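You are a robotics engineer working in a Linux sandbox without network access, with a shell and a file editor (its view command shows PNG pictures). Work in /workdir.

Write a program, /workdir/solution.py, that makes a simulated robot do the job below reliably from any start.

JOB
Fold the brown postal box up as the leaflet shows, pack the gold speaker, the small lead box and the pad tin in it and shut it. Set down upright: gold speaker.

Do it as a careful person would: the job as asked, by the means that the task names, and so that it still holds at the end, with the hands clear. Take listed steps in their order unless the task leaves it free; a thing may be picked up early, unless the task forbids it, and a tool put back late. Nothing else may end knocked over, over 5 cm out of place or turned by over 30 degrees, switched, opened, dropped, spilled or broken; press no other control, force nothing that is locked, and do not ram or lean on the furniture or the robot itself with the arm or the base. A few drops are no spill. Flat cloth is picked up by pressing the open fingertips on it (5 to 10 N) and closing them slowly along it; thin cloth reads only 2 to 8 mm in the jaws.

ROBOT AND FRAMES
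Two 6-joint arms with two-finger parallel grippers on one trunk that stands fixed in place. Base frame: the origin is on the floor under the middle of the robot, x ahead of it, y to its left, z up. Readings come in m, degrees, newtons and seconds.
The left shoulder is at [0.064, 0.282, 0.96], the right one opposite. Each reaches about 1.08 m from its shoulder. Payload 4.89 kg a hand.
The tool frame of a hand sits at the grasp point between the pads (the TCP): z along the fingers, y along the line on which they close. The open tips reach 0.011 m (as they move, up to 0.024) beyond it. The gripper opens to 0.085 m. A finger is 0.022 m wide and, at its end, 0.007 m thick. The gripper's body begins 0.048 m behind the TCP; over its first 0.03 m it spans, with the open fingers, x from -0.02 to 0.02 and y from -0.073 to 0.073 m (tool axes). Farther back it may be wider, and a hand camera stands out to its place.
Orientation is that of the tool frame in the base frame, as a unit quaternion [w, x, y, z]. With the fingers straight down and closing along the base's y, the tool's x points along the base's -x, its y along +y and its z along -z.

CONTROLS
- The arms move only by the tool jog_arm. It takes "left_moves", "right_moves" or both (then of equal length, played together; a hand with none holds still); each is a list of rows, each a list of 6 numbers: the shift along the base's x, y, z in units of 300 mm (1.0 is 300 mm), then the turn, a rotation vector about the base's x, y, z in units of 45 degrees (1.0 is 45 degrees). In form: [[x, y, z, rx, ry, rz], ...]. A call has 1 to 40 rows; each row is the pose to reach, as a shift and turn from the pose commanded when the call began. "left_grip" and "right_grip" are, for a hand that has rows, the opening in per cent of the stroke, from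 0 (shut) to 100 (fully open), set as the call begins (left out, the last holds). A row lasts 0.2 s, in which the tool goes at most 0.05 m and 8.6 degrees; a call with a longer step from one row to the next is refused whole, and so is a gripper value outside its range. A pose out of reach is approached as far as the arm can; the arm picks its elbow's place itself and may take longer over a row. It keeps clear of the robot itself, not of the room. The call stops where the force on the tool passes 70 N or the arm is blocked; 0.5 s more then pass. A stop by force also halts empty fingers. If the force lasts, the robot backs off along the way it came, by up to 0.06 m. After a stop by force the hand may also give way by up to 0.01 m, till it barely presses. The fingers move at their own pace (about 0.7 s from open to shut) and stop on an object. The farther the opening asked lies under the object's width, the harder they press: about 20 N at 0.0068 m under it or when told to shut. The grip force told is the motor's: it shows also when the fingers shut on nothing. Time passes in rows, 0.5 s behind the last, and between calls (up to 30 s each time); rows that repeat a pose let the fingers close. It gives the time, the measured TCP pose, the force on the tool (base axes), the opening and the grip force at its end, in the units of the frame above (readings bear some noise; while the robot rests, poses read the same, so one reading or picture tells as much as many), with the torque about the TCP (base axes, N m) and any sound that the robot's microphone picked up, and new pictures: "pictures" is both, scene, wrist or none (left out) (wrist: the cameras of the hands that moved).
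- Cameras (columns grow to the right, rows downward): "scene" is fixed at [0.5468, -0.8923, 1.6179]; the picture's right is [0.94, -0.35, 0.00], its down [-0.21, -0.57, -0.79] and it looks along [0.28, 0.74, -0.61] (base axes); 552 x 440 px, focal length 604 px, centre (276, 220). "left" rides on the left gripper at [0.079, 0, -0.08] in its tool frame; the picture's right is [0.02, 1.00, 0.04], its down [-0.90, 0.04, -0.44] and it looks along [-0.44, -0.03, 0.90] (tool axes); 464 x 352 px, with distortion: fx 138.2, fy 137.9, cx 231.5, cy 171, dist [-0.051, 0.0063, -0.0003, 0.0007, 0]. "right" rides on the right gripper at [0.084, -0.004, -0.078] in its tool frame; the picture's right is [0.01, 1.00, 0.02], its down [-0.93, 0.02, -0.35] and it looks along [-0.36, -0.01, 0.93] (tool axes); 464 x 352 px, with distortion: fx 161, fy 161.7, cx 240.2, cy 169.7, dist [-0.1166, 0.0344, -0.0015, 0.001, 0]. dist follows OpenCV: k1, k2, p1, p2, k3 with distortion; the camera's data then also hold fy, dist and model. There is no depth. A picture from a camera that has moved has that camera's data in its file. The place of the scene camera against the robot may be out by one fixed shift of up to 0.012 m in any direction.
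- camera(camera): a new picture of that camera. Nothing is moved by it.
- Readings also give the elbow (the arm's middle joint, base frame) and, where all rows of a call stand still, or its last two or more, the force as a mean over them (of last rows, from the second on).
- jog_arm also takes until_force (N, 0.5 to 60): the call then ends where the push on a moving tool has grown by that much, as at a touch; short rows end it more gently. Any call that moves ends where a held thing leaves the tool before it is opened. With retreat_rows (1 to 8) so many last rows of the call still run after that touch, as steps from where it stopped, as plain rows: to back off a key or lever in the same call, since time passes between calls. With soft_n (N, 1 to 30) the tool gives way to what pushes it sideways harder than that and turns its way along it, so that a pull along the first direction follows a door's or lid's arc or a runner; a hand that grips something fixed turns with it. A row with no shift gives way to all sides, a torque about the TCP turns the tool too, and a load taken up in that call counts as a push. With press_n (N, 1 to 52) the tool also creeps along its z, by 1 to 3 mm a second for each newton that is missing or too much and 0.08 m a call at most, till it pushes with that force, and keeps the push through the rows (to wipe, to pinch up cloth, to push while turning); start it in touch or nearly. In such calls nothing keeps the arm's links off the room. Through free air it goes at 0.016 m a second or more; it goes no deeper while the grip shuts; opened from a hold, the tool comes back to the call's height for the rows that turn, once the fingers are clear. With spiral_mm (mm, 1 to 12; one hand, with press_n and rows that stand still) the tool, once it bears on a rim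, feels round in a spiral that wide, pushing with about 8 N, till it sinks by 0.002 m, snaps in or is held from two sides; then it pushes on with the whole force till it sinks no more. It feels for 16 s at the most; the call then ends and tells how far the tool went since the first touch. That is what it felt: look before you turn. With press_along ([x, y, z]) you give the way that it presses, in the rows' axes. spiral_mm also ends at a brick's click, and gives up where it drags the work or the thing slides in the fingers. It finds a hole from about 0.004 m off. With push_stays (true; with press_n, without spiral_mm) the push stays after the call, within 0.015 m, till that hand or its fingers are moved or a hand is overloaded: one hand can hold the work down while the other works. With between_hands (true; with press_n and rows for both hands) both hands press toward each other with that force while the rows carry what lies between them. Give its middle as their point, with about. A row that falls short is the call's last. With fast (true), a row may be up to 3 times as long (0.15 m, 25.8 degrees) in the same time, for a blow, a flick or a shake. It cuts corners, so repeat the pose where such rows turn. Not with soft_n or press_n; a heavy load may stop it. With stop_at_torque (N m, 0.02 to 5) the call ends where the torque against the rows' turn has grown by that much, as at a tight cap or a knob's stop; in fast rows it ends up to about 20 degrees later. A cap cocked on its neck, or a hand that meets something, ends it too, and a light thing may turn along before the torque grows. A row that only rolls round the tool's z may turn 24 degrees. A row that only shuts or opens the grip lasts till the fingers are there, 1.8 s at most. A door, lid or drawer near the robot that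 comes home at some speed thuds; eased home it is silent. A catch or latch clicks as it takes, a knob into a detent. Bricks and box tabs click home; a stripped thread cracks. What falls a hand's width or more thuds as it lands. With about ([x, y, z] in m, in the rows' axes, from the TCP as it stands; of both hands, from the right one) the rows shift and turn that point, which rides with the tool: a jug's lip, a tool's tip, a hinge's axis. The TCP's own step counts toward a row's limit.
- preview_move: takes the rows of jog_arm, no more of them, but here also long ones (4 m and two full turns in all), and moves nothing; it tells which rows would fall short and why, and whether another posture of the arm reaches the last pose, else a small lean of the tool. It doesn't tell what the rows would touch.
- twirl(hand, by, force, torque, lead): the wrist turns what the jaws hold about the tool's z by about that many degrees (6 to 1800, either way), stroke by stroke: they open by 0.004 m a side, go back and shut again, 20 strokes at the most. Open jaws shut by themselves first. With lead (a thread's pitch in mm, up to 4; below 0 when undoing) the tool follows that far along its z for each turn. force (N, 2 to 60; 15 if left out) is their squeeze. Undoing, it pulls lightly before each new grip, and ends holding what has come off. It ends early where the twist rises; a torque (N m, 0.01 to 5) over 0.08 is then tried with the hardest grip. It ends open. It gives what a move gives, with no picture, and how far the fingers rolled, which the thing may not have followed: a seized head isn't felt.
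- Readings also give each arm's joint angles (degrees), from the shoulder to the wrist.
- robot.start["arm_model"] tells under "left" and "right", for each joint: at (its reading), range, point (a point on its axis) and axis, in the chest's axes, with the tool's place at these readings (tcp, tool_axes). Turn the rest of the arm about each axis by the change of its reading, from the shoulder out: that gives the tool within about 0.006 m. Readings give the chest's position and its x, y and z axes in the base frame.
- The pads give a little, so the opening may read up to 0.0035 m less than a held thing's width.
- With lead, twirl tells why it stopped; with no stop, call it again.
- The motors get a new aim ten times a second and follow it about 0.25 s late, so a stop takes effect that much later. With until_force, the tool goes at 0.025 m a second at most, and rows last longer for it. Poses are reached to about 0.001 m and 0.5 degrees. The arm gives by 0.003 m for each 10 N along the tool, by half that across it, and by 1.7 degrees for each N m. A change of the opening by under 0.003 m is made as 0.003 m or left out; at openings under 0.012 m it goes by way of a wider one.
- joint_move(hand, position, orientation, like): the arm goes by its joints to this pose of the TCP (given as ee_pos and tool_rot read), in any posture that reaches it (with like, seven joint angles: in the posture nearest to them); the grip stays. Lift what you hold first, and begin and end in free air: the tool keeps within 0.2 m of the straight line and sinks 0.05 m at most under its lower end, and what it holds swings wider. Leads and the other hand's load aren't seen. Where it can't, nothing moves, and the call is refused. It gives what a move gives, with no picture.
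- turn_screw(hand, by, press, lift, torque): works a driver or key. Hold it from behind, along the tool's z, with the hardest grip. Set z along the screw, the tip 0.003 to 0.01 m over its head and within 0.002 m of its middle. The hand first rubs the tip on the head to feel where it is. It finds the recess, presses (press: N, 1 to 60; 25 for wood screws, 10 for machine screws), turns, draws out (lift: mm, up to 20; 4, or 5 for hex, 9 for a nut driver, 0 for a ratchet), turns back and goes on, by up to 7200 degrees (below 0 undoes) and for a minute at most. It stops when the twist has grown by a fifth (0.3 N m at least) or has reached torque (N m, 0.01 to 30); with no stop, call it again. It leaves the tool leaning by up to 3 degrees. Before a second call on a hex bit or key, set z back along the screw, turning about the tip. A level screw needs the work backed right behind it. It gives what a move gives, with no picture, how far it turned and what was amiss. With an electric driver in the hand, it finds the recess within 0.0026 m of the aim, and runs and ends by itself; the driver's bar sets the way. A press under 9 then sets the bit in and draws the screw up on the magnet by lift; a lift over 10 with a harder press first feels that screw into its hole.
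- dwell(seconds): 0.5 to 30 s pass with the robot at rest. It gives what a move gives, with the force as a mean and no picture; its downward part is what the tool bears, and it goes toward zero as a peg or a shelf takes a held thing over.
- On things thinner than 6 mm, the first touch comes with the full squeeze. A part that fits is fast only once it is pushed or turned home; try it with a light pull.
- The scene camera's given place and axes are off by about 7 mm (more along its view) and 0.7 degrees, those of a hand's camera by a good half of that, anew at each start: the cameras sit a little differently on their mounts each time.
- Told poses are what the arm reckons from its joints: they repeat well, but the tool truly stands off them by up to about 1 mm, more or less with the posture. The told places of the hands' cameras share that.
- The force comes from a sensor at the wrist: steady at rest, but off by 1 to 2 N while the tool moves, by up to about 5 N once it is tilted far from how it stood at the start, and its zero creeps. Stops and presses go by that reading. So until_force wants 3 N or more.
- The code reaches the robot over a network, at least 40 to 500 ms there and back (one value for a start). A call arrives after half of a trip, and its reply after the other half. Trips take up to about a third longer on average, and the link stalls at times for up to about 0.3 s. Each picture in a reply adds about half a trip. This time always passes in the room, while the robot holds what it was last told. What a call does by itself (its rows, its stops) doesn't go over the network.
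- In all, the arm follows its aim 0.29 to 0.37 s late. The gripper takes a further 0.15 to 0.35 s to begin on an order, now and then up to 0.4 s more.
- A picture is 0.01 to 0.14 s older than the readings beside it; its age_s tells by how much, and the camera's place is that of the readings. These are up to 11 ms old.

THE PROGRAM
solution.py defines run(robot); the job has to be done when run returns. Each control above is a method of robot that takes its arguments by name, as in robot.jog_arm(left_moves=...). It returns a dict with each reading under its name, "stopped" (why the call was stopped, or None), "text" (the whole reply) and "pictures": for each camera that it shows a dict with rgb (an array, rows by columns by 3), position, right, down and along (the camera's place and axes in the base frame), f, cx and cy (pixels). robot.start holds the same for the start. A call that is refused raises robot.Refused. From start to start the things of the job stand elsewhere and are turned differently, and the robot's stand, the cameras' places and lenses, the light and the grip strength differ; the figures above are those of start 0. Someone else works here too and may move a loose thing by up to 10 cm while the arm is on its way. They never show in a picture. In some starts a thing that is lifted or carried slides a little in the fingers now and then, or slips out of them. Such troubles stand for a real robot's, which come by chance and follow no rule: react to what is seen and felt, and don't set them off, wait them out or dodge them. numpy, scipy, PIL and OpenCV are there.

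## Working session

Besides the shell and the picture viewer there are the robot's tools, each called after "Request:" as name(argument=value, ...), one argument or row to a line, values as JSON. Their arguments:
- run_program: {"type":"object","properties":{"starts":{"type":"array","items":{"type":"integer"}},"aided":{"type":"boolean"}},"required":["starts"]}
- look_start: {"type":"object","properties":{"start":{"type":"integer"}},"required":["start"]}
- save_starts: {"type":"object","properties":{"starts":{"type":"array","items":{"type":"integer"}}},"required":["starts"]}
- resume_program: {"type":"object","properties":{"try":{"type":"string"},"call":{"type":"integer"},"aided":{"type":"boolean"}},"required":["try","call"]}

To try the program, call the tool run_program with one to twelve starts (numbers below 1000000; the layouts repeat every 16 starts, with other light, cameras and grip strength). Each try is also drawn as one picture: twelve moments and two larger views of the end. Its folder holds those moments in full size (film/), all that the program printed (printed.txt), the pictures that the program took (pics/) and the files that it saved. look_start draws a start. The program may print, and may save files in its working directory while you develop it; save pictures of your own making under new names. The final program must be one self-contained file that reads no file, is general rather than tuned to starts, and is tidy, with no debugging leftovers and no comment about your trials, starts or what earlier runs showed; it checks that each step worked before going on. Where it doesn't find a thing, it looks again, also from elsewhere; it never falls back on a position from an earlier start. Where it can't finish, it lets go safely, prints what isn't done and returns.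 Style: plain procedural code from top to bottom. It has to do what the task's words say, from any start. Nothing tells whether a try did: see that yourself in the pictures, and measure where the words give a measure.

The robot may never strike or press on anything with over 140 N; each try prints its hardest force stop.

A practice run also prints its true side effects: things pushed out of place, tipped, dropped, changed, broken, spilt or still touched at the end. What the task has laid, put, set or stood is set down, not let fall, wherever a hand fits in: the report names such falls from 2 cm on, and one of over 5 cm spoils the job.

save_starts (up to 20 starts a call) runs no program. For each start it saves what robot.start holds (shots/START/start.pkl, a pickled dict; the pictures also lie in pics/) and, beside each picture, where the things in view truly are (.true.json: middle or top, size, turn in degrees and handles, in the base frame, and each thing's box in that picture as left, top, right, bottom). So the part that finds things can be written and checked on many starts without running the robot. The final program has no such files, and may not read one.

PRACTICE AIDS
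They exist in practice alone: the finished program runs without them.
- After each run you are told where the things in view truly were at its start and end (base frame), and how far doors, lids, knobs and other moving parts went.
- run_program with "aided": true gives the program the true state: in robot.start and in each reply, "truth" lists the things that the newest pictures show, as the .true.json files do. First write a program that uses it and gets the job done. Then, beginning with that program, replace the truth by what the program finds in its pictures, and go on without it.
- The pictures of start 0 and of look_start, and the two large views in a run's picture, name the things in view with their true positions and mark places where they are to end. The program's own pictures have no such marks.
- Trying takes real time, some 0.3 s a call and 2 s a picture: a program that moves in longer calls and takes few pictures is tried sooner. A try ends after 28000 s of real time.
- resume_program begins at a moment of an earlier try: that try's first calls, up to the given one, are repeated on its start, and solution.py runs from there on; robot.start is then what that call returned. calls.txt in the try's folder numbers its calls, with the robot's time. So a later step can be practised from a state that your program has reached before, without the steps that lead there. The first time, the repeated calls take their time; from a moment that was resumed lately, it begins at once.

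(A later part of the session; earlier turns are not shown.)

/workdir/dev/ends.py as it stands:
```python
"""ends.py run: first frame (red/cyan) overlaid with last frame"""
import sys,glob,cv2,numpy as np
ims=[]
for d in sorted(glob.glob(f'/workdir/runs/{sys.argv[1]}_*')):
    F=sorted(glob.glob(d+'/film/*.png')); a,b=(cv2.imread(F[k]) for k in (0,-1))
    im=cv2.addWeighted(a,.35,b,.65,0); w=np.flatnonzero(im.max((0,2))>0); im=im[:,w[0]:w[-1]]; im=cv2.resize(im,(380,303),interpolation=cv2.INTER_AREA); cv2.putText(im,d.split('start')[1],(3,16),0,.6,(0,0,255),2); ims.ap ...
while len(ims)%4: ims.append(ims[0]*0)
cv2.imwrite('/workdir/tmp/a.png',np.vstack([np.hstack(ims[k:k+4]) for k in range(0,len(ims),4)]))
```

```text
truly, at the start (base frame, m): brown postal box middle [0.506, 0.142, 0.738], turned -58.0 degrees; gold speaker middle [0.364, -0.133, 0.766], turned -70.0 degrees; brown postal box inside top [0.507, 0.143, 0.74], turned -58.0 degrees; small lead box middle [0.436, -0.16, 0.756], turned 12.0 degrees; pad tin middle [0.523, -0.15, 0.752], turned 6.0 degrees; brown postal box back wall middle [0.586, 0.192, 0.738], turned to -0.0 degrees (shut 90.0, open 0.0); brown postal box lid middle [0.661, 0.239, 0.738], turned to -0.0 degrees (shut 90.0, open 0.0); brown postal box left back ear middle [0.514, 0.301, 0.738], turned to 0.0 degrees (shut 90.0, open 0.0); brown postal box left lid wing middle [0.601, 0.341, 0.738], turned to 0.0 degrees (shut 90.0, open 0.0); brown postal box right lid wing middle [0.726, 0.14, 0.738], turned to 0.0 degrees (shut 90.0, open 0.0); brown postal box right back ear middle [0.652, 0.079, 0.738], turned to 0.0 degrees (shut 90.0, open 0.0); brown postal box lid flap middle [0.733, 0.284, 0.738], turned to -0.0 degrees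 (shut 90.0, open 0.0); brown postal box left side middle [0.436, 0.253, 0.738], turned to -0.0 degrees (shut 90.0, open 0.0); brown postal box right side middle [0.575, 0.031, 0.738], turned to -0.0 degrees (shut 90.0, open 0.0); brown postal box front wall middle [0.426, 0.092, 0.738], turned to -0.0 degrees (shut 90.0, open 0.0); spray bottle middle [0.839, -0.209, 0.872], turned -8.0 degrees
truly, at the end (base frame, m): brown postal box wall top middle [0.561, 0.102, 0.797], turned to 90.6 degrees (shut 90.0, open 0.0); brown postal box lid middle [0.562, 0.171, 0.795], turned to 94.3 degrees (shut 90.0, open 0.0); brown postal box front wall middle [0.561, 0.099, 0.768], turned to 89.5 degrees (shut 90.0, open 0.0); brown postal box inner wall middle [0.561, 0.106, 0.768], turned to 88.7 degrees (shut 90.0, open 0.0); brown postal box lid flap middle [0.561, 0.11, 0.767], turned to 85.6 degrees (shut 90.0, open 0.0); brown postal box right side middle [0.663, 0.162, 0.768], turned to 89.6 degrees (shut 90.0, open 0.0); brown postal box left lid wing middle [0.467, 0.17, 0.773], turned to 95.7 degrees (shut 90.0, open 0.0); brown postal box back wall middle [0.563, 0.23, 0.768], turned to 88.0 degrees (shut 90.0, open 0.0); brown postal box left side middle [0.46, 0.165, 0.768], turned to 89.6 degrees (shut 90.0, open 0.0); order tray middle [0.43, -0.148, 0.743], turned 77.0 degrees; postal box leaflet middle [0.922, 0.173, 0.87], turned -101.0 degrees; spray bottle middle [0.839, -0.209, 0.872], turned -8.0 degrees
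truly, parts that move: brown postal box back wall turns from 90 (shut) to 0 (open) degrees: -0 at the start, -0.8 to 90.5 on the way, 88 at the end; brown postal box lid turns from 90 (shut) to 0 (open) degrees: -0 at the start, -0.1 to 94.3 on the way, 94.3 at the end; brown postal box left back ear turns from 90 (shut) to 0 (open) degrees: 0 at the start, -70.9 to 153.2 on the way, 89.5 at the end; brown postal box left lid wing turns from 90 (shut) to 0 (open) degrees: 0 at the start, 0 to 172 on the way, 95.7 at the end; brown postal box right lid wing turns from 90 (shut) to 0 (open) degrees: 0 at the start, 0 to 172 on the way, 96 at the end; brown postal box right back ear turns from 90 (shut) to 0 (open) degrees: 0 at the start, -69.2 to 152.7 on the way, 89.5 at the end; brown postal box lid flap turns from 90 (shut) to 0 (open) degrees: -0 at the start, -17.9 to 113.6 on the way, 85.6 at the end; brown postal box left side turns from 90 (shut) to 0 (open) degrees: -0 at the start, -0 to 158.9 on the way, 89.6 at the end

start 180: the program ran to its end; ended at 707 s after 336 calls; force stops 0; side effects: none; picture: runs/074_start180/film.png
truly, at the start (base frame, m): brown postal box middle [0.503, 0.137, 0.748], turned -81.0 degrees; gold speaker middle [0.526, -0.134, 0.777], turned -94.0 degrees; brown postal box inside top [0.505, 0.137, 0.75], turned -81.0 degrees; small lead box middle [0.478, -0.213, 0.766], turned -127.0 degrees; pad tin middle [0.455, -0.267, 0.762], turned -150.0 degrees; spray bottle middle [0.687, -0.329, 0.881], turned -142.0 degrees; order tray middle [0.492, -0.196, 0.753], turned -20.0 degrees; brown postal box back wall middle [0.603, 0.153, 0.748], turned to -0.0 degrees (shut 90.0, open 0.0); brown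 postal box left side middle [0.482, 0.265, 0.748], turned to -0.0 degrees (shut 90.0, open 0.0); brown postal box left back ear middle [0.576, 0.28, 0.748], turned to 0.0 degrees (shut 90.0, open 0.0); brown postal box front wall middle [0.404, 0.121, 0.748], turned to -0.0 degrees (shut 90.0, open 0.0); brown postal box lid middle [0.697, 0.168, 0.748], turned to -0.0 degrees (shut 90.0, open 0.0); brown postal box right side middle [0.524, 0.008, 0.748], turned to -0.0 degrees (shut 90.0, open 0.0); brown postal box left front ear middle [0.389, 0.25, 0.748], turned to -0.0 degrees (shut 90.0, open 0.0); brown postal box right back ear middle [0.618, 0.024, 0.748], turned to 0.0 degrees (shut 90.0, open 0.0); brown postal box wall top middle [0.369, 0.115, 0.748], turned to -0.0 degrees (shut 90.0, open 0.0)
truly, at the end (base frame, m): brown postal box wall top middle [0.563, 0.155, 0.812], turned to 86.5 degrees (shut 90.0, open 0.0); brown postal box lid middle [0.565, 0.227, 0.808], turned to 94.4 degrees (shut 90.0, open 0.0); brown postal box front wall middle [0.563, 0.152, 0.78], turned to 89.6 degrees (shut 90.0, open 0.0); brown postal box inner wall middle [0.563, 0.159, 0.781], turned to 92.9 degrees (shut 90.0, open 0.0); brown postal box lid flap middle [0.563, 0.163, 0.778], turned to 85.5 degrees (shut 90.0, open 0.0); brown postal box right side middle [0.664, 0.217, 0.78], turned to 89.7 degrees (shut 90.0, open 0.0); brown postal box back wall middle [0.568, 0.29, 0.78], turned to 88.5 degrees (shut 90.0, open 0.0); brown postal box left side middle [0.467, 0.224, 0.78], turned to 89.7 degrees (shut 90.0, open 0.0); postal box leaflet middle [0.936, 0.12, 0.879], turned -82.0 degrees; order tray middle [0.492, -0.197, 0.753], turned -20.0 degrees
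truly, parts that move: brown postal box back wall turns from 90 (shut) to 0 (open) degrees: -0 at the start, -0.6 to 90.4 on the way, 88.5 at the end; brown postal box left side turns from 90 (shut) to 0 (open) degrees: -0 at the start, -0 to 159.5 on the way, 89.7 at the end; brown postal box left back ear turns from 90 (shut) to 0 (open) degrees: 0 at the start, -72.3 to 156 on the way, 89.5 at the end; brown postal box front wall turns from 90 (shut) to 0 (open) degrees: -0 at the start, -0 to 90.4 on the way, 89.6 at the end; brown postal box lid turns from 90 (shut) to 0 (open) degrees: -0 at the start, -0.6 to 94.4 on the way, 94.4 at the end; brown postal box right side turns from 90 (shut) to 0 (open) degrees: -0 at the start, -0 to 159 on the way, 89.7 at the end; brown postal box left front ear turns from 90 (shut) to 0 (open) degrees: -0 at the start, -72.4 to 155 on the way, 89.6 at the end; brown postal box right back ear turns from 90 (shut) to 0 (open) degrees: 0 at the start, -70.6 to 155.9 on the way, 89.5 at the end

start 181: the program ran to its end; ended at 781 s after 329 calls; force stops 0; side effects: none; picture: runs/074_start181/film.png
truly, at the start (base frame, m): brown postal box middle [0.449, 0.295, 0.733], turned -7.0 degrees; gold speaker middle [0.37, -0.054, 0.76], turned 20.0 degrees; brown postal box inside top [0.449, 0.296, 0.734], turned -7.0 degrees; small lead box middle [0.472, -0.065, 0.75], turned 177.0 degrees; pad tin middle [0.534, -0.055, 0.748], turned -69.0 degrees; spray bottle middle [0.886, -0.078, 0.866], turned -83.0 degrees; order tray middle [0.463, -0.051, 0.737], turned 84.0 degrees; brown postal box back wall middle [0.461, 0.392, 0.733], turned to -0.0 degrees (shut 90.0, open 0.0); brown postal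 box lid middle [0.472, 0.484, 0.733], turned to -0.0 degrees (shut 90.0, open 0.0); brown postal box left back ear middle [0.33, 0.401, 0.733], turned to 0.0 degrees (shut 90.0, open 0.0); brown postal box left lid wing middle [0.355, 0.501, 0.733], turned to 0.0 degrees (shut 90.0, open 0.0); brown postal box right back ear middle [0.59, 0.37, 0.733], turned to 0.0 degrees (shut 90.0, open 0.0); brown postal box left side middle [0.318, 0.31, 0.733], turned to -0.0 degrees (shut 90.0, open 0.0); brown postal box right lid wing middle [0.589, 0.473, 0.733], turned to 0.0 degrees (shut 90.0, open 0.0); brown postal box right side middle [0.579, 0.279, 0.733], turned to -0.0 degrees (shut 90.0, open 0.0); brown postal box lid flap middle [0.482, 0.571, 0.733], turned to -0.0 degrees (shut 90.0, open 0.0)
truly, at the end (base frame, m): brown postal box wall top middle [0.514, 0.234, 0.797], turned to 88.9 degrees (shut 90.0, open 0.0); brown postal box lid middle [0.517, 0.304, 0.794], turned to 94.6 degrees (shut 90.0, open 0.0); brown postal box front wall middle [0.514, 0.231, 0.765], turned to 89.6 degrees (shut 90.0, open 0.0); brown postal box inner wall middle [0.514, 0.238, 0.766], turned to 90.4 degrees (shut 90.0, open 0.0); brown postal box lid flap middle [0.514, 0.243, 0.764], turned to 85.2 degrees (shut 90.0, open 0.0); brown postal box right side middle [0.616, 0.293, 0.765], turned to 89.7 degrees (shut 90.0, open 0.0); brown postal box back wall middle [0.519, 0.363, 0.765], turned to 88.2 degrees (shut 90.0, open 0.0); brown postal box left side middle [0.417, 0.301, 0.765], turned to 89.7 degrees (shut 90.0, open 0.0); postal box leaflet middle [0.835, 0.329, 0.864], turned -89.0 degrees; order tray middle [0.463, -0.051, 0.737], turned 84.0 degrees
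truly, parts that move: brown postal box back wall turns from 90 (shut) to 0 (open) degrees: -0 at the start, -1.2 to 90.4 on the way, 88.2 at the end; brown postal box lid turns from 90 (shut) to 0 (open) degrees: -0 at the start, -0.1 to 94.6 on the way, 94.6 at the end; brown postal box left back ear turns from 90 (shut) to 0 (open) degrees: 0 at the start, -74.2 to 156.7 on the way, 89.5 at the end; brown postal box left lid wing turns from 90 (shut) to 0 (open) degrees: 0 at the start, 0 to 172 on the way, 96.1 at the end; brown postal box right back ear turns from 90 (shut) to 0 (open) degrees: 0 at the start, -71.4 to 154.6 on the way, 89.5 at the end; brown postal box left side turns from 90 (shut) to 0 (open) degrees: -0 at the start, -0 to 160.1 on the way, 89.7 at the end; brown postal box right lid wing turns from 90 (shut) to 0 (open) degrees: 0 at the start, 0 to 172 on the way, 95.9 at the end; brown postal box right side turns from 90 (shut) to 0 (open) degrees: -0 at the start, -0 to 159.2 on the way, 89.7 at the end
```

```bash
cd /workdir && python3 dev/ends.py 074 && cp tmp/a.png tmp/ends074.png; cat runs/074*/printed.txt; ls runs/074_start175 runs/074_start175/pics | tr '\n' ' '; echo; tail -100 runs/074_start175/calls.txt | cut -c1-150 | grep -n -E "camera|left the"
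```

```text
A move was cut short: stopped in row 4 (right hand): the held thing left the tool; the commanded pose is now the measured one
runs/074_start175: calls.txt film film.png pics printed.txt solution.py  runs/074_start175/pics: 000_left.json 000_left.png 000_right.json 000_right.png 000_scene.json 000_scene.png 002_left.json 002_left.png 003_right.json 003_right.png 006_left.json 006_left.png 009_left.json 009_left.png 010_right.json 010_right.png 012_left.json 012_left.png 013_right.json 013_right.png 016_left.json 016_left.png 018_left.json 018_left.png 021_left.json 021_left.png 030_left.json 030_left.png 031_right.json 031_right.png 040_left.json 040_left.png 041_right.json 041_right.png 048_left.json 048_left.png 067_left.json 067_left.png 084_left.json 084_left.png 112_left.json 112_left.png 147_right.json 147_right.png 208_left.json 208_left.png 218_left.json 218_left.png 233_left.json 233_left.png 247_left.json 247_left.png 265_left.json 265_left.png 269_left.json 269_left.png 270_right.json 270_right.png 283_left.json 283_left.png 284_right.json 284_right.png 288_right.json 288_right.png 290_right.json 290_right.png 292_right.json 292_right.png 302_left.json 302_left.png 303_right.json 303_right.png 307_right.json 307_right.png 309_right.json 309_right.png 311_right.json 311_right.png 313_right.json 313_right.png 320_left.json 320_left.png 321_right.json 321_right.png 329_right.json 329_right.png 333_right.json 333_right.png 335_right.json 335_right.png 338_right.json 338_right.png 346_left.json 346_left.png 347_right.json 347_right.png 354_right.json 354_right.png 359_right.json 359_right.png 361_right.json 361_right.png 363_right.json 363_right.png 369_left.json 369_left.png 370_right.json 370_right.png 377_right.json 377_right.png 383_left.json 383_left.png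 384_right.json 384_right.png 397_left.json 397_left.png 398_right.json 398_right.png 
9:259 551.8 s camera
10:260 551.9 s camera
14:264 557.0 s camera
16:266 559.5 s camera
18:268 562.2 s camera
20:270 565.0 s camera
26:276 576.2 s camera
27:277 576.3 s camera
35:285 589.3 s camera
39:289 595.1 s camera
41:291 598.2 s camera
43:293 601.4 s camera
51:301 617.4 s camera
52:302 617.5 s camera
59:309 629.6 s camera
63:313 636.2 s camera
65:315 639.0 s camera
67:317 641.5 s camera
73:323 652.7 s camera
74:324 652.8 s camera
81:331 664.4 s camera
86:336 672.7 s camera
87:337 672.8 s camera
99:349 711.4 s camera
100:350 711.5 s camera
```

View /workdir/tmp/ends074.png

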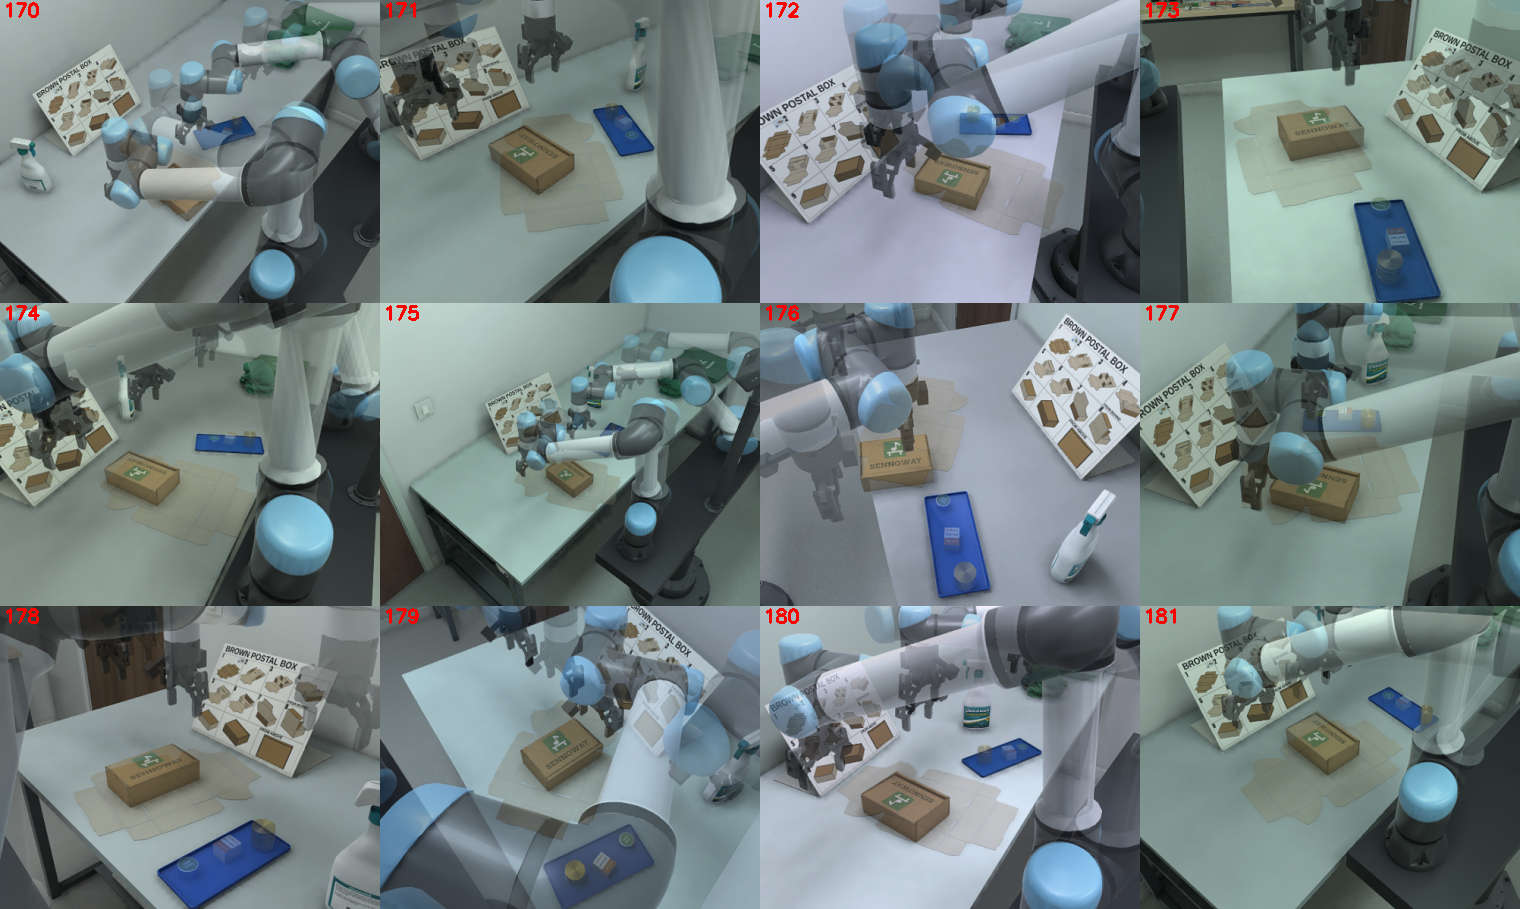

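```bash
cd /workdir && sed -n 900,1327p solution.py
```

```text
def roll_front(job, x=20):
    """Raises the front wall and rolls the inner wall over the ears; tells whether both end pinched together."""
    H = job.H
    frame = crease_frame(job, x, -job.W / 2, -90)
    if not lift_edge(job, "right", frame @ shift(H + 3, 0, 0), 90, H + 3, 47, shrink=1):
        return False
    lift_edge(job, "right", frame, 90, 2 * H + 6, 70, flat=False, shrink=5)

    def pose(wall, bend, lean, reach, gap):
        point = front_point(job, wall, bend, H) - polar(H - reach, max(wall + bend, 90 - lean))
        back = np.interp(wall + bend + lean, [150, 190], [6.5, 0])
        return frame @ shift(*point) @ turn("y", lean) @ shift(gap / 2 + back, 0, 0) @ fingers(gap, 90)
    start = shift(*6 * frame[:3, 0]) @ pose(13, 0, 3, H - 16, 0)
    move(job, "right", [up(start, 90)], 0, rest=4)
    keys = np.array([(14, 0, 3), (55, 0, 25), (84, 15, 30), (91, 40, 35), (88, 68, 38), (76, 90, 40)])
    keys = np.vstack([np.linspace(a, b, 5)[:-1] for a, b in zip(keys, keys[1:])] + [keys[-1:]])
    move(job, "right", [start] + [pose(*key, 42, 0) for key in keys[1:5]], speed=70)
    move(job, "right", [pose(*keys[4], 42, 58)], 58, speed=40, rest=1)
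    move(job, "right", [pose(*key, 42, 58) for key in keys[5:]], speed=70)
    for wall, bend, lean, reach in (81, 100, 32, 37), (85, 114, 22, 33), (88, 132, 10, 32), (90, 150, 2, 34), (90, 167, 0, 39):
        if np.linalg.norm(force(job, "right")) > 45:
            return False
        if force(job, "right")[2] > 15:
            move(job, "right", [job.aim["right"]], opening(job, "right") + 6, rest=2)
        gap = (CARD / 2 + 42 * cos(wall) - front_point(job, wall, bend, reach)[0]) / cos(lean)
        move(job, "right", [pose(wall, bend, lean, reach, gap)], gap, speed=50)
    pinch = pose(90, 180, 0, 40, 10)
    for _ in range(8):
        move(job, "right", [pinch], 0, speed=30, rest=5)
        if opening(job, "right") < 11:
            return opening(job, "right") > 7.5
        pinch, gap = pose(90, 180, 0, H - 12, 10), min(45, opening(job, "right") + 15)
        move(job, "right", [job.aim["right"]], gap, rest=2)
        move(job, "right", [shift(*(5 - gap / 2) * frame[:3, 0]) @ pinch], speed=30, rest=1)
    return False


def seat_tabs(job):
    """Presses the rolled wall's tabs into their slots: first with the wall pinched, to line them up, then with it loose."""
    pose = front_rim(job, 22 - job.L / 2) @ shift(0, 1, 0) @ turn("z", -35) @ turn("y", -32) @ shift(5, 0, 0) @ fingers(0, 90)
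    pinch = up(wall_grip(job), min(0, (measured(job, "right") - wall_grip(job))[2, 3]))
    travel(job, "left", up(pose, 12), 0)
    for _ in range(3):
        move(job, "right", [pinch], 0, rest=4)
        press(job, "left", DOWN, 50, 20, 42)
        move(job, "right", [pinch], 14, rest=4)
        move(job, "left", [up(job.aim["left"], (force(job, "left")[2] - 60) / 3)], speed=30, rest=3)
        move(job, "left", [up(pose, 12)], speed=60, rest=1)
        if "click" in job.sounds:
            return True
    return False


def lock_front(job):
    """Rolls the front wall over the ears and presses it home till its tabs click."""
    if "click" not in job.sounds:
        if not hold_down(job, "left", job.W / 2 - 15, 38):
            return False
        if locate(job, [look_down(job, "right", 0, -110, 150, 0)]) > 12:
            return False
        rolled = roll_front(job)
        if not (rolled and seat_tabs(job)):
            return False
    job.folds.update(front=90, top=90, inner=90)
    return True


def take_front(job):
    """Lowers the front wall if the box is tipped, and leaves the open right fingers astride it."""
    path = []
    for tipped in np.linspace(job.folds.get("tipped", 30) + 16, 0, 11):
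        back, _, height = polar(job.W - 8, 180 - tipped) + polar(job.H + CARD, 90 - tipped)
        path.append(job.box @ shift(20, job.W / 2 + back, height) @ turn("x", min(tipped, 12)) @ shift(0, -42.5, -18) @ fingers(85, 0))
    travel(job, "right", path[0], 85, height=180)
    move(job, "right", path, speed=70)
    for gap in 55, 30, 10:
        move(job, "right", [front_rim(job, 20) @ shift(0, 5 - gap / 2, -30) @ fingers(gap, 0)], gap, speed=30, rest=1)
    move(job, "right", [wall_grip(job)], speed=30)
    move(job, "right", [wall_grip(job)], 0, rest=4)
    caught = 7 < opening(job, "right") < 12
    move(job, "right", [wall_grip(job)], 40, rest=4)
    return caught


def draw_near(job):
    """Holds the box by its front wall and slides it to the right, as far as the right hand needs that to reach the lid."""
    move(job, "right", [wall_grip(job)], 0, rest=4)
    ahead = [[x, -job.W / 2 - y, 0] for x, y in ((-job.L / 2, 10), (20, 62), (job.L / 2, 10))]
    while (spare_reach("right", job.box @ shift(0, job.W / 2 + job.H + 20, 0) @ turn("x", 25) @ fingers(0, 180)) < 35
           and read_map(job.clearance, transform(job.box, ahead)).min() > 20):
        job.box = shift(0, -5, 0) @ job.box
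    move(job, "right", [wall_grip(job), up(wall_grip(job), -4)], speed=100)


def raise_back(job):
    """Pinches the lid's flap and swings lid and back wall up, pulled taut so that only the back crease bends."""
    frame = crease_frame(job, -55, job.W / 2, 90)
    span = job.H + job.lid
    if job.folds.get("flap", 0) < 8 and not lift_edge(job, "left", frame @ shift(span, 0, 0), 90, job.flap, 60, shrink=1):
        return False
    job.folds["flap"] = 16

    def pose(radius, angle, lean=45, gap=3):
        crease = frame @ shift(*polar(radius, angle)) @ shift(0, 0, CARD / 2)
        return crease @ turn("y", lean) @ shift(0, 0, job.flap - 22) @ fingers(gap, 90)
    move(job, "left", [up(pose(span + 45, 0, gap=40), 50)], 40)
    move(job, "left", [pose(span + 45, 0, gap=40), pose(span, 0, gap=40)], speed=70)
    move(job, "left", [pose(span, 0)], 0, rest=6)
    if opening(job, "left") < 1.5:
        return False
    press(job, "left", frame[:3, 0], 5, 4, 14)
    radius = span + (job.aim["left"] - pose(span, 0))[:3, 3] @ frame[:3, 0]
    move(job, "left", [pose(radius, a, np.interp(a, [35, 97], [45, 10])) for a in np.linspace(0, 97, 20)], speed=100, rest=2)
    back = [pose(radius, a, np.interp(a, [35, 97], [0, 10])) for a in np.linspace(97, 40, 12)]
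    move(job, "left", back + [pose(span, 36, 0), pose(span, 36, 25)], speed=100)
    move(job, "left", [job.aim["left"]], 85, rest=4)
    move(job, "left", [job.aim["left"] @ shift(0, 0, -50), shift(*150 * frame[:3, 0]) @ up(job.aim["left"], 40)])
    return True


def crease_back(job):
    """Folds the back wall up while the right hand holds the box."""
    if distance(job.aim["right"], wall_grip(job)) > 25 and not take_front(job):
        return False
    draw_near(job)
    return raise_back(job) and read_fold(job, look_down(job, "left", 30, 350, 170, 180), "back", 30) > 12


def fold_lid_edges(job):
    """Holds the lid flat on the table and folds its wings and its flap up."""
    travel(job, "left", above_box(job, "left", 30, 350, 170))
    move(job, "right", [job.aim["right"]], 40, rest=4)
    job.folds.update(back=30, tipped=30, lid=0)
    if not (hold_down(job, "right", job.W / 2 + job.H + 20, 25, raised=60) and locate(job, [photograph(job, "left")]) < 12):
        return False
    for side in -1, 1:
        frame = crease_frame(job, side * (job.L / 2 - 5), job.W / 2 + job.H + 0.67 * job.lid, 90 - 90 * side)
        if not fold_panel(job, ("wing", side), frame, 90 * side, job.flap, 177, 6, -14 * side):
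            return False
    return fold_panel(job, "flap", crease_frame(job, -45, job.W / 2 + job.H + job.lid, 90), 90, job.flap, 103, 30)


def stand_box(job):
    """Lowers the box, which tips while its lid is held down, back onto its floor."""
    travel(job, "left", above_box(job, "left", 0, 290, 260), 85)
    for _ in range(3):
        travel(job, "right", above_box(job, "right", 60, -30, 190), 85, height=180, rest=1)
        if locate(job, [photograph(job, hand) for hand in HANDS]) == np.inf:
            break
        if job.folds["tipped"] < 12:
            del job.folds["tipped"]
            return True
        take_front(job)
    return False


# Packing

def find_items(job, name):
    """Looks over the table for an item; gives its foot and those of the items seen with it or packed before."""
    edge = -read_map(job.depth, np.zeros((1, 3)))[0]
    for number, (depth, y) in enumerate(product((220, 360, 100), (-150, job.box[1, 3] - 150, -330))):
        height = 300 if number else 190
        travel(job, "right", lookout("right", [edge + depth + 30, y, job.box[2, 3] + height]), 85, height, rest=1)
        view = photograph(job, "right")
        feet = {other: spot_item(job, view, other, [edge + depth, y], 230) for other in ITEMS if other not in job.packed} | job.packed
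        if feet[name] is not None:
            return {other: foot for other, foot in feet.items() if foot is not None}
    return {}


def choose_grip(job, name, item, feet):
    """The grip on an item that is within reach and keeps the hand off the box and the other items."""
    rims = [transform(feet[other], [[26 * cos(a), 26 * sin(a), ITEMS[other].height] for a in range(0, 360, 20)])
            for other in feet if other != name]
    obstacles = np.vstack([rim + depth * DOWN for rim in rims + borders(faces(job)) for depth in (0, 20, 40)])
    options = []
    for angle, askew, lean in product(range(0, 360, 90), range(-40, 50, 10) if item.round else (-10, 0, 10), (0, 8, 16, 24)):
        foot, width = feet[name] @ turn("z", angle + askew), item.widths[angle % 180 == 0]
        hold = shift(0, 0, item.hold + 8 + 9 * sin(lean)) @ turn("y", -lean) @ shift(0, 0, -8) @ fingers(width, 0)
        room, roll = hand_room(foot @ hold, width + 22, obstacles), abs(wrist_roll("right", foot @ hold))
        score = (min(20, room) + 3 * min(4, room) + 3 * min(15, spare_reach("right", up(foot @ hold, 70))) - 0.2 * lean
                 - 0.3 * width - 0.02 * roll - 10 * max(0, roll - 164) - 3 * abs(askew) * (not item.round))
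        options.append(SimpleNamespace(score=score, foot=foot, hold=hold, width=width, lean=lean, play=min(22, 20 + 2 * room)))
    return max(options, key=lambda option: option.score)


def take(job, item, pose, width, play):
    """Lowers the right hand round an item and shuts it, gently if the item is frail; tells whether it holds it."""
    wide = width + max(10, play)
    travel(job, "right", up(pose, 65 - item.hold), wide, height=60, rest=1)
    move(job, "right", [pose], until_force=8)
    if distance(job.aim["right"], pose) > 8:
        return False
    for gap in np.arange(width + 1, width - 9, -3.1) if item.frail else [0]:
        move(job, "right", [job.aim["right"]], gap, rest=5)
        if job.reply["right_grip_force"] > 12:
            break
    if job.reply["right_grip_force"] > 8 and abs(opening(job, "right") - width) < 8:
        job.picked_at = job.aim["right"]
        return True
    move(job, "right", [job.aim["right"]], wide, rest=4)
    return False


def pick(job, name, feet):
    """Looks at an item from close by and takes hold of it; gives the grip, or None."""
    for x, y in (-40, 0), (-5, 0), (-30, 45), (-30, -45):
        grip = choose_grip(job, name, ITEMS[name], feet)
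        travel(job, "right", within_reach("right", grip.foot @ shift(x, y, 70) @ grip.hold), 85, rest=1)
        seen = spot_item(job, photograph(job, "right"), name, grip.foot[:3, 3], 70)
        if seen is not None:
            feet[name] = seen
            if distance(seen, grip.foot) < 15:
                break
    else:
        return None
    grip = choose_grip(job, name, ITEMS[name], feet)
    return grip if take(job, ITEMS[name], grip.foot @ grip.hold, grip.width, grip.play) else None


def set_down(job, pose):
    """Lowers the item in the right hand till it bears, and lets go of it unless it meets something far above the pose."""
    if opening(job, "right") > 15 and move(job, "right", [up(pose, 8)], until_force=6):
        press(job, "right", DOWN, 3.5, 7, 18)
    if opening(job, "right") < 15 or measured(job, "right")[2, 3] > pose[2, 3] + 22:
        return False
    job.picked_at = None
    move(job, "right", [up(job.aim["right"], 1)], opening(job, "right") + 8, rest=4)
    move(job, "right", [up(pose, job.H + 15)], speed=100)
    return True


def place(job, name, grip):
    """Carries the item in the right hand to a free place in the box, sets it down and looks whether it stands there."""
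    slots = shift(job.L / 2 - 44, -3, CARD), shift(44 - job.L / 2, 0, CARD), shift(0, job.W / 2 - 42, CARD)
    slot = max(slots, key=lambda pose: min((distance(job.box @ pose, foot) for foot in job.packed.values()), default=0))
    hold = turn("z", 0 if grip.lean and slot[0, 3] >= 0 else 180) @ np.linalg.inv(grip.foot) @ job.aim["right"]
    for _ in range(3):
        travel(job, "right", up(job.box @ slot @ hold, job.H + 20), height=job.H + 25 + ITEMS[name].hold, rest=1)
        if locate(job, [photograph(job, hand) for hand in HANDS]) < 5:
            break
    target = job.box @ slot
    if not set_down(job, target @ hold):
        return False
    for aside in (-40, 0), (-5, 0), (-30, 30):
        move(job, "right", [within_reach("right", up(target @ hold, job.H + 40) @ shift(*aside, 0))], 85, rest=2)
        foot = spot_item(job, photograph(job, "right"), name, target[:3, 3], 70)
        if foot is not None and distance(foot, target) < 12:
            job.packed[name] = foot
            return True
    return False


def free_spot(job):
    """A place on the table beside the box, with room for a hand that leans toward the robot, which its x points to."""
    cells, beside = table_cells(job.box[2, 3]), transform(job.box, [0, -job.W / 2 - 90, 0])
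    cost = overlap(np.maximum(0, 45 - job.clearance), footprint([np.array([[0, 0], [-120, 0]])])) + 10 * np.maximum(0, 35 - job.clearance)
    cost += np.linalg.norm(cells - beside, axis=-1) + 9999 * ((job.depth < 50) | (cells[..., 1] > beside[1]))
    return shift(*cells[np.unravel_index(cost.argmin(), cost.shape)]) @ turn("z", 180)


def quarter_turn(job, item, spot):
    """Takes the item on the spot from aslant and rolls the hand over, which turns the item's near end up."""
    length, width, height = item.size
    before, after = (spot @ shift(0, 0, z / 2 + 1) @ turn("y", lean) @ shift(0, 0, -4) @ fingers(width, camera)
                     for z, lean, camera in ((height, 46, 180), (length, 41, 0)))
    if not take(job, item, before, width, 22):
        return False
    travel(job, "right", up(after, 25))
    return set_down(job, after)


def examine(job, name, near):
    """Looks at a place from three sides, and tells how well the item fits what is there, and how it lies."""
    item, views = ITEMS[name], []
    for camera in 85, 205, 325:
        point = [near[0] + 25 * cos(camera), near[1] + 25 * sin(camera), job.box[2, 3] + 110]
        travel(job, "right", lookout("right", point, camera), 85, rest=1)
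        views.append(photograph(job, "right"))
    for _ in range(2):
        score, foot, size = spot_shape(job, views, item, near)
        near = foot[:3, 3]
    on_end = size[2] == item.height
    tops = [spot_item(job, view, name, near, 70) for view in views if on_end]
    return SimpleNamespace(score=score, foot=foot, size=size, upright=any(top is not None and distance(top, foot) < 8 for top in tops),
                           round=item.round and on_end, frail=item.frail, widths=size[:2], hold=item.hold if on_end else 13)


def recover(job, name, overview, before, feet):
    """Finds an item that got lost on its way, and turns it over till it stands. One that is hemmed in in the box stays."""
    travel(job, "right", overview, 85, 285, rest=1)
    places, spot = changed_places(job, before, photograph(job, "right"), feet[name]), free_spot(job)
    for least in 0.42, 0.3, 0.3, 0.3:
        fits = [fit for fit in (examine(job, name, near) for near in places)
                if fit.score > least and all(distance(fit.foot, feet[other]) > 20 for other in feet if other != name)]
        if not fits:
            return find_items(job, name)
        item = max(fits, key=lambda fit: fit.score)
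        feet = feet | {name: item.foot}
        grip = choose_grip(job, name, item, feet)
        x, y, _ = transform(np.linalg.inv(job.box), item.foot[:3, 3])
        if grip.play < 10 and abs(x) < job.L / 2 and abs(y) < job.W / 2 and (item.upright or name != "gold speaker"):
            job.packed[name] = item.foot
        if item.upright or name in job.packed:
            return feet
        if not take(job, item, grip.foot @ grip.hold, grip.width, grip.play):
            break
        pose = spot @ np.linalg.inv(item.foot) @ job.aim["right"]
        travel(job, "right", up(pose, 25))
        if not (set_down(job, pose) and quarter_turn(job, item, spot)):
            break
        places = [spot[:3, 3]]
    return {}


def pack(job, name):
    """Finds an item, picks it up and sets it into the box."""
    travel(job, "left", above_box(job, "left", 0, 290, 260))
    feet = recover(job, name, *job.lifted[name]) if name in job.lifted else find_items(job, name)
    if not feet or name in job.packed:
        return name in job.packed
    overview = lookout("right", blend(feet[name], job.box, 0.5)[:3, 3] + [0, 0, 285])
    travel(job, "right", overview, rest=1)
    before = photograph(job, "right")
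    grip = pick(job, name, feet)
    if grip is None:
        return False
    job.lifted[name] = overview, before, feet
    return place(job, name, grip)


# Shutting

def hold_rim(job):
    """Holds the box down by the outer edge of its front wall."""
    pose = front_rim(job, -55) @ shift(0, -4.8, 0) @ turn("x", 33) @ shift(0, 1, 0) @ fingers(0, 270)
    travel(job, "right", up(pose, 10), 0, rest=2)
    return press(job, "right", DOWN, 18, 16, 28)


def lid_pusher(job, angle, reach):
    """Pose of the shut left fingers against the outside of the lid, this far from its crease."""
    lean = min(50, 175 - angle)
    point = lid_point(job, angle, job.lid) + polar(CARD / 2, angle - 90) - polar(job.lid - reach, max(angle, 50))
    return crease_frame(job, 0, job.W / 2, 90) @ shift(*point) @ turn("y", lean) @ shift(11, 0, 0) @ fingers(0, 0)


def flap_pusher(job, angle, flap):
    """Pose of the shut right fingers against the outside of the flap."""
    point = lid_point(job, angle, job.lid) + polar(job.flap - 16, angle + flap) + polar(CARD / 2, angle + flap - 90)
    return crease_frame(job, 0, job.W / 2, 90) @ shift(*point) @ turn("y", -10) @ shift(-11, 0, 0) @ fingers(0, 180)


def shut_lid(job, bent=110, lever=42):
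    """Swings the lid over, pushing near its crease so that the back wall rises first, and tucks the flap in."""
    start = lid_pusher(job, 20, job.lid - 22)
    travel(job, "left", shift(*70 * job.box[:3, 1]) @ start, 0, height=200)
    path = [lid_pusher(job, a, np.interp(a, [49, 61, 90, 148], [job.lid - 22, 30, 30, lever])) for a in range(25, 149, 3)]
    move(job, "left", [start] + path, speed=100)
    start = flap_pusher(job, 143, 35)
    off_rim = [job.aim["right"] @ shift(0, 0, -20), job.aim["right"] @ shift(25, 0, -30)]
    move(job, "right", off_rim + [shift(*-25 * job.box[:3, 1]) @ start, start], speed=60)
    move(job, "right", [flap_pusher(job, 143, f) for f in np.linspace(40, bent, 10)], speed=60, rest=1)
    give = {hand: shift(*(job.aim[hand] - measured(job, hand))[:3, 3]) for hand in HANDS}
    angles = np.linspace(143, 162, 8)
    move_hands(job, {"left": [give["left"] @ lid_pusher(job, a + 3, lever) for a in angles],
                     "right": [give["right"] @ flap_pusher(job, a, bent) for a in angles]}, speed=60, rest=1)
    move(job, "right", [shift(*-15 * job.box[:3, 1]) @ job.aim["right"], job.aim["right"] @ shift(40, 0, -50)], speed=60)
    move(job, "left", [lid_pusher(job, a, lever) for a in np.linspace(169, 184, 7)], speed=40, rest=10)
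    move(job, "left", [up(job.aim["left"], 30)], speed=30)


def close_box(job):
    """Shuts the lid, and looks whether it stays shut with the hands clear."""
    if not (hold_rim(job) and locate(job, [look_down(job, "left", 0, 290, 260, 180), photograph(job, "right")]) < 8):
        return False
    shut_lid(job)
    job.folds.update(back=88, lid=92, flap=88)
    views = stand_back(job)
    fit_box(job, views)
    if read_fold(job, views[0], "lid", 92) > 84 and read_fold(job, views[0], "back", 88) > 70:
        return True
    job.folds.update(back=45, lid=45, flap=55)
    return False


# The job

def let_go(job):
    """Puts back an item that is still in the hand, frees the fingers and finds the box again."""
    if job.picked_at is not None and opening(job, "right") > 15 and job.reply["right_grip_force"] > 2:
        travel(job, "right", up(job.picked_at, 40), height=120)
        set_down(job, job.picked_at)
    job.picked_at = None
    move_hands(job, {hand: [measured(job, hand)] for hand in HANDS},
               {hand: opening(job, hand) + 15 for hand in HANDS if opening(job, hand) > 1.5}, speed=40, rest=4)
    move_hands(job, {hand: [within_reach(hand, job.aim[hand] @ shift(0, 0, -80))] for hand in HANDS}, speed=100)
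    locate(job, stand_back(job))


def attempt(job, action, *details):
    """Runs an action, and counts a move that is stopped or refused as its failure."""
    try:
        return action(job, *details)
    except (RuntimeError, job.robot.Refused) as trouble:
        print("A move was cut short:", trouble)
        return False


def run(robot):
    job = SimpleNamespace(robot=robot, reply=robot.start, sounds="", folds={}, creased=set(), picked_at=None,
                          lifted={}, packed={}, box=shift(580, 170, 750), mount=dict.fromkeys(HANDS, np.zeros(6)))
    job.aim = {hand: measured(job, hand) for hand in HANDS}
    set_size(job, 200, 130, 61)
    steps = [("find the flat box", find_blank), ("lay it ready", lay_ready), ("raise the sides", raise_sides),
             ("turn the ears in", turn_ears_in), ("roll and lock the front wall", lock_front),
             ("raise the back wall", crease_back), ("fold the lid's wings and flap", fold_lid_edges),
             ("stand the box on its floor", stand_box), *(("pack the " + name, pack, name) for name in ITEMS),
             ("shut the lid", close_box)]
    for number, (_, *step) in enumerate(steps):
        for _ in range(6):
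            if attempt(job, *step):
                break
            attempt(job, let_go)
        else:
            print("Not done:", ", ".join(name for name, *_ in steps[number:]))
            return
```

```bash
cd /workdir && python3 - <<'E'
import glob,cv2,numpy as np
ims=[]
for d in sorted(glob.glob('runs/074_start*')):
    f=sorted(glob.glob(d+'/pics/*_left.png'))[-2]
    im=cv2.imread(f)[70:270,110:360]
    im=cv2.resize(im,None,fx=1.55,fy=1.55,interpolation=cv2.INTER_CUBIC)
    cv2.putText(im,d[-3:],(3,18),0,0.6,(0,0,255),2); ims.append(im)
cv2.imwrite('tmp/inside074.png',np.vstack([np.hstack(ims[i:i+4]) for i in range(0,12,4)]))
ims=[]
for n in ['288_right','292_right','302_left','303_right','307_right','309_right','313_right','321_right','329_right','333_right','335_right','338_right']:
    im=cv2.resize(cv2.imread(f'runs/074_start175/pics/{n}.png'),None,fx=.82,fy=.82,interpolation=cv2.INTER_AREA)
    cv2.putText(im,n,(3,18),0,0.6,(0,0,255),2); ims.append(im)
cv2.imwrite('tmp/slip175.png',np.vstack([np.hstack(ims[i:i+4]) for i in range(0,12,4)]))
E
sed -n 284,320p runs/074_start175/calls.txt | cut -c1-160
```

```text
284 589.2 s jog_arm
285 589.3 s camera
286 590.6 s jog_arm
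287 591.9 s jog_arm
288 595.0 s jog_arm
289 595.1 s camera
290 598.2 s jog_arm
291 598.2 s camera
292 601.4 s jog_arm
293 601.4 s camera
294 603.4 s jog_arm
295 606.1 s jog_arm
296 608.6 s jog_arm
297 610.5 s jog_arm
298 612.8 s jog_arm
299 614.3 s jog_arm
300 617.4 s jog_arm
301 617.4 s camera
302 617.5 s camera
303 622.1 s jog_arm
304 623.4 s jog_arm
305 624.9 s jog_arm
306 626.6 s jog_arm
307 628.1 s jog_arm
308 629.6 s jog_arm
309 629.6 s camera
310 631.4 s jog_arm
311 632.7 s jog_arm
312 636.2 s jog_arm
313 636.2 s camera
314 639.0 s jog_arm
315 639.0 s camera
316 641.4 s jog_arm
317 641.5 s camera
318 643.0 s jog_arm
319 645.9 s jog_arm
320 648.4 s jog_arm
```

View /workdir/tmp/inside074.png

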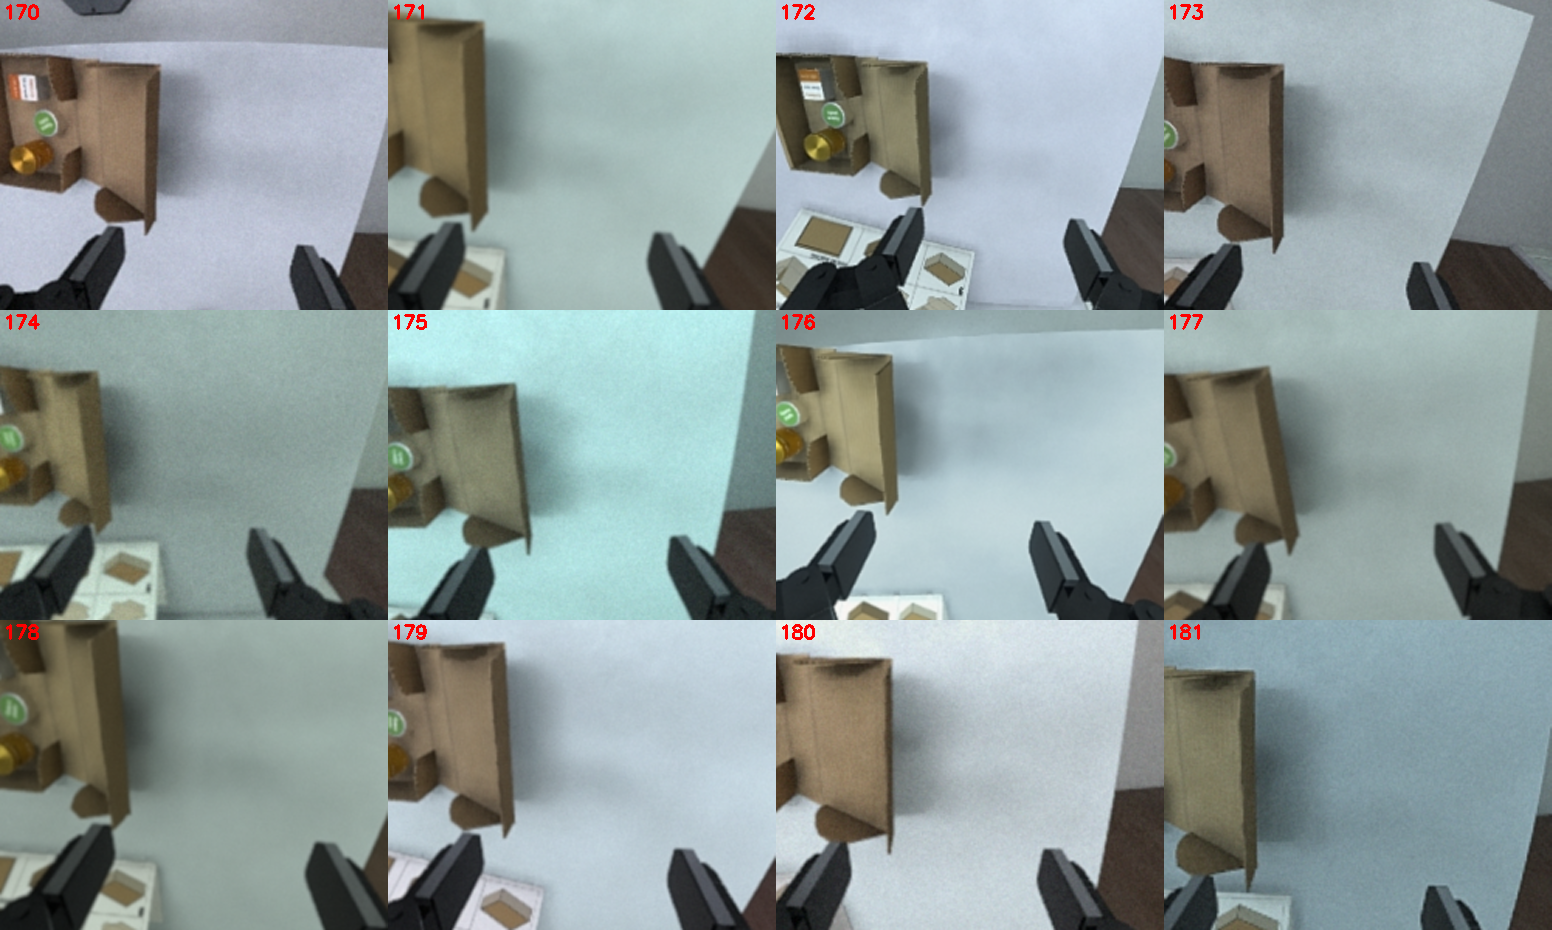

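View /workdir/tmp/slip175.png

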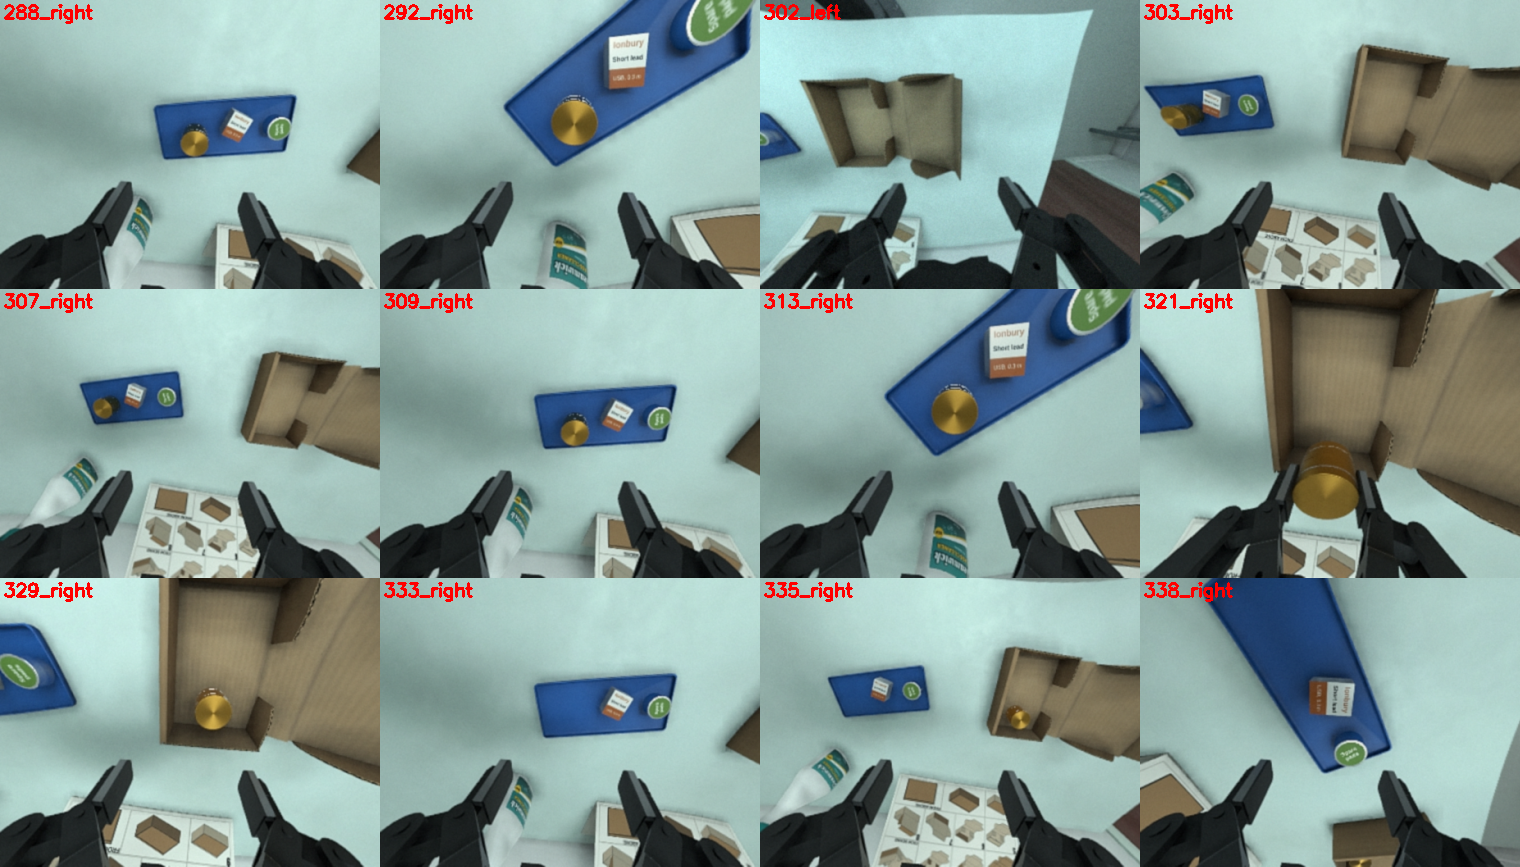

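```bash
cd /workdir && python3 - <<'E'
import glob,cv2,numpy as np
ims=[]
for d in sorted(glob.glob('runs/074_start*')):
    a=cv2.imread(sorted(glob.glob(d+'/pics/*_left.png'))[-2])[50:250,0:230]
    b=cv2.imread(sorted(glob.glob(d+'/pics/*_right.png'))[-1])[0:270,154:464]
    im=np.hstack([cv2.resize(x,(260,226),interpolation=cv2.INTER_CUBIC) for x in (a,b)])
    cv2.putText(im,d[-3:],(3,18),0,0.6,(0,0,255),2); ims.append(im)
cv2.imwrite('tmp/inside074b.png',np.vstack([np.hstack(ims[i:i+3]) for i in range(0,12,3)]))
E
cmp solution.py runs/074_start170/solution.py && echo "solution.py is the one that was run"
for d in runs/074_start*; do echo -n "${d: -3}: "; ls $d/pics/*.png | sed 's/.*_\(.\).*png/\1/' | tr -d '\n'; echo; done
```

```text
solution.py is the one that was run
170: lrslrllrlrllllrlrlrlrllllrllllllrrrrlrrrrrlrrrrrlrrlrlr
171: lrslrllrlrllllrlrlrlrllllrllllllrrrrlrrrrrlrrrrrlrrlrlr
172: lrslrllrlrllllrlrlrlrllllrllllllrlrrrrlrrrrrlrrrrrlrrlrlr
173: lrslrllrlrllllrlrllllrllllllrrrrlrrrrrlrrrrrlrrlrlr
174: lrslrllrlrllllrlrllllrllllllrrrrlrrrrrlrrrrrlrrlrlr
175: lrslrllrlrllllrlrllllrllllllrlrrrrlrrrrrlrrrrrlrrrrrlrrlrlr
176: lrslrllrlrllllrlrlrlrllllrllllllrrrrlrrrrrlrrrrrlrrlrlr
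177: lrslrllrlrllllrlrllllrllllllrrrrlrrrrrlrrrrrlrrlrlr
178: lrslrllrlrllllrlrlrlrllllrllllllrrrrlrrrrrlrrrrrlrrlrlr
179: lrslrllrlrllllrlrllllrllllllrlrrrrlrrrrrlrrrrlrrrrrlrrlrlr
180: lrslrllrlrllllrlrllllrllllllrlrrrrlrrrrrlrrrrrlrrlrlr
181: lrslrllrlrllllrlrllllrllllllrlrrrrlrrrrrlrrrrrlrrlrlr
```

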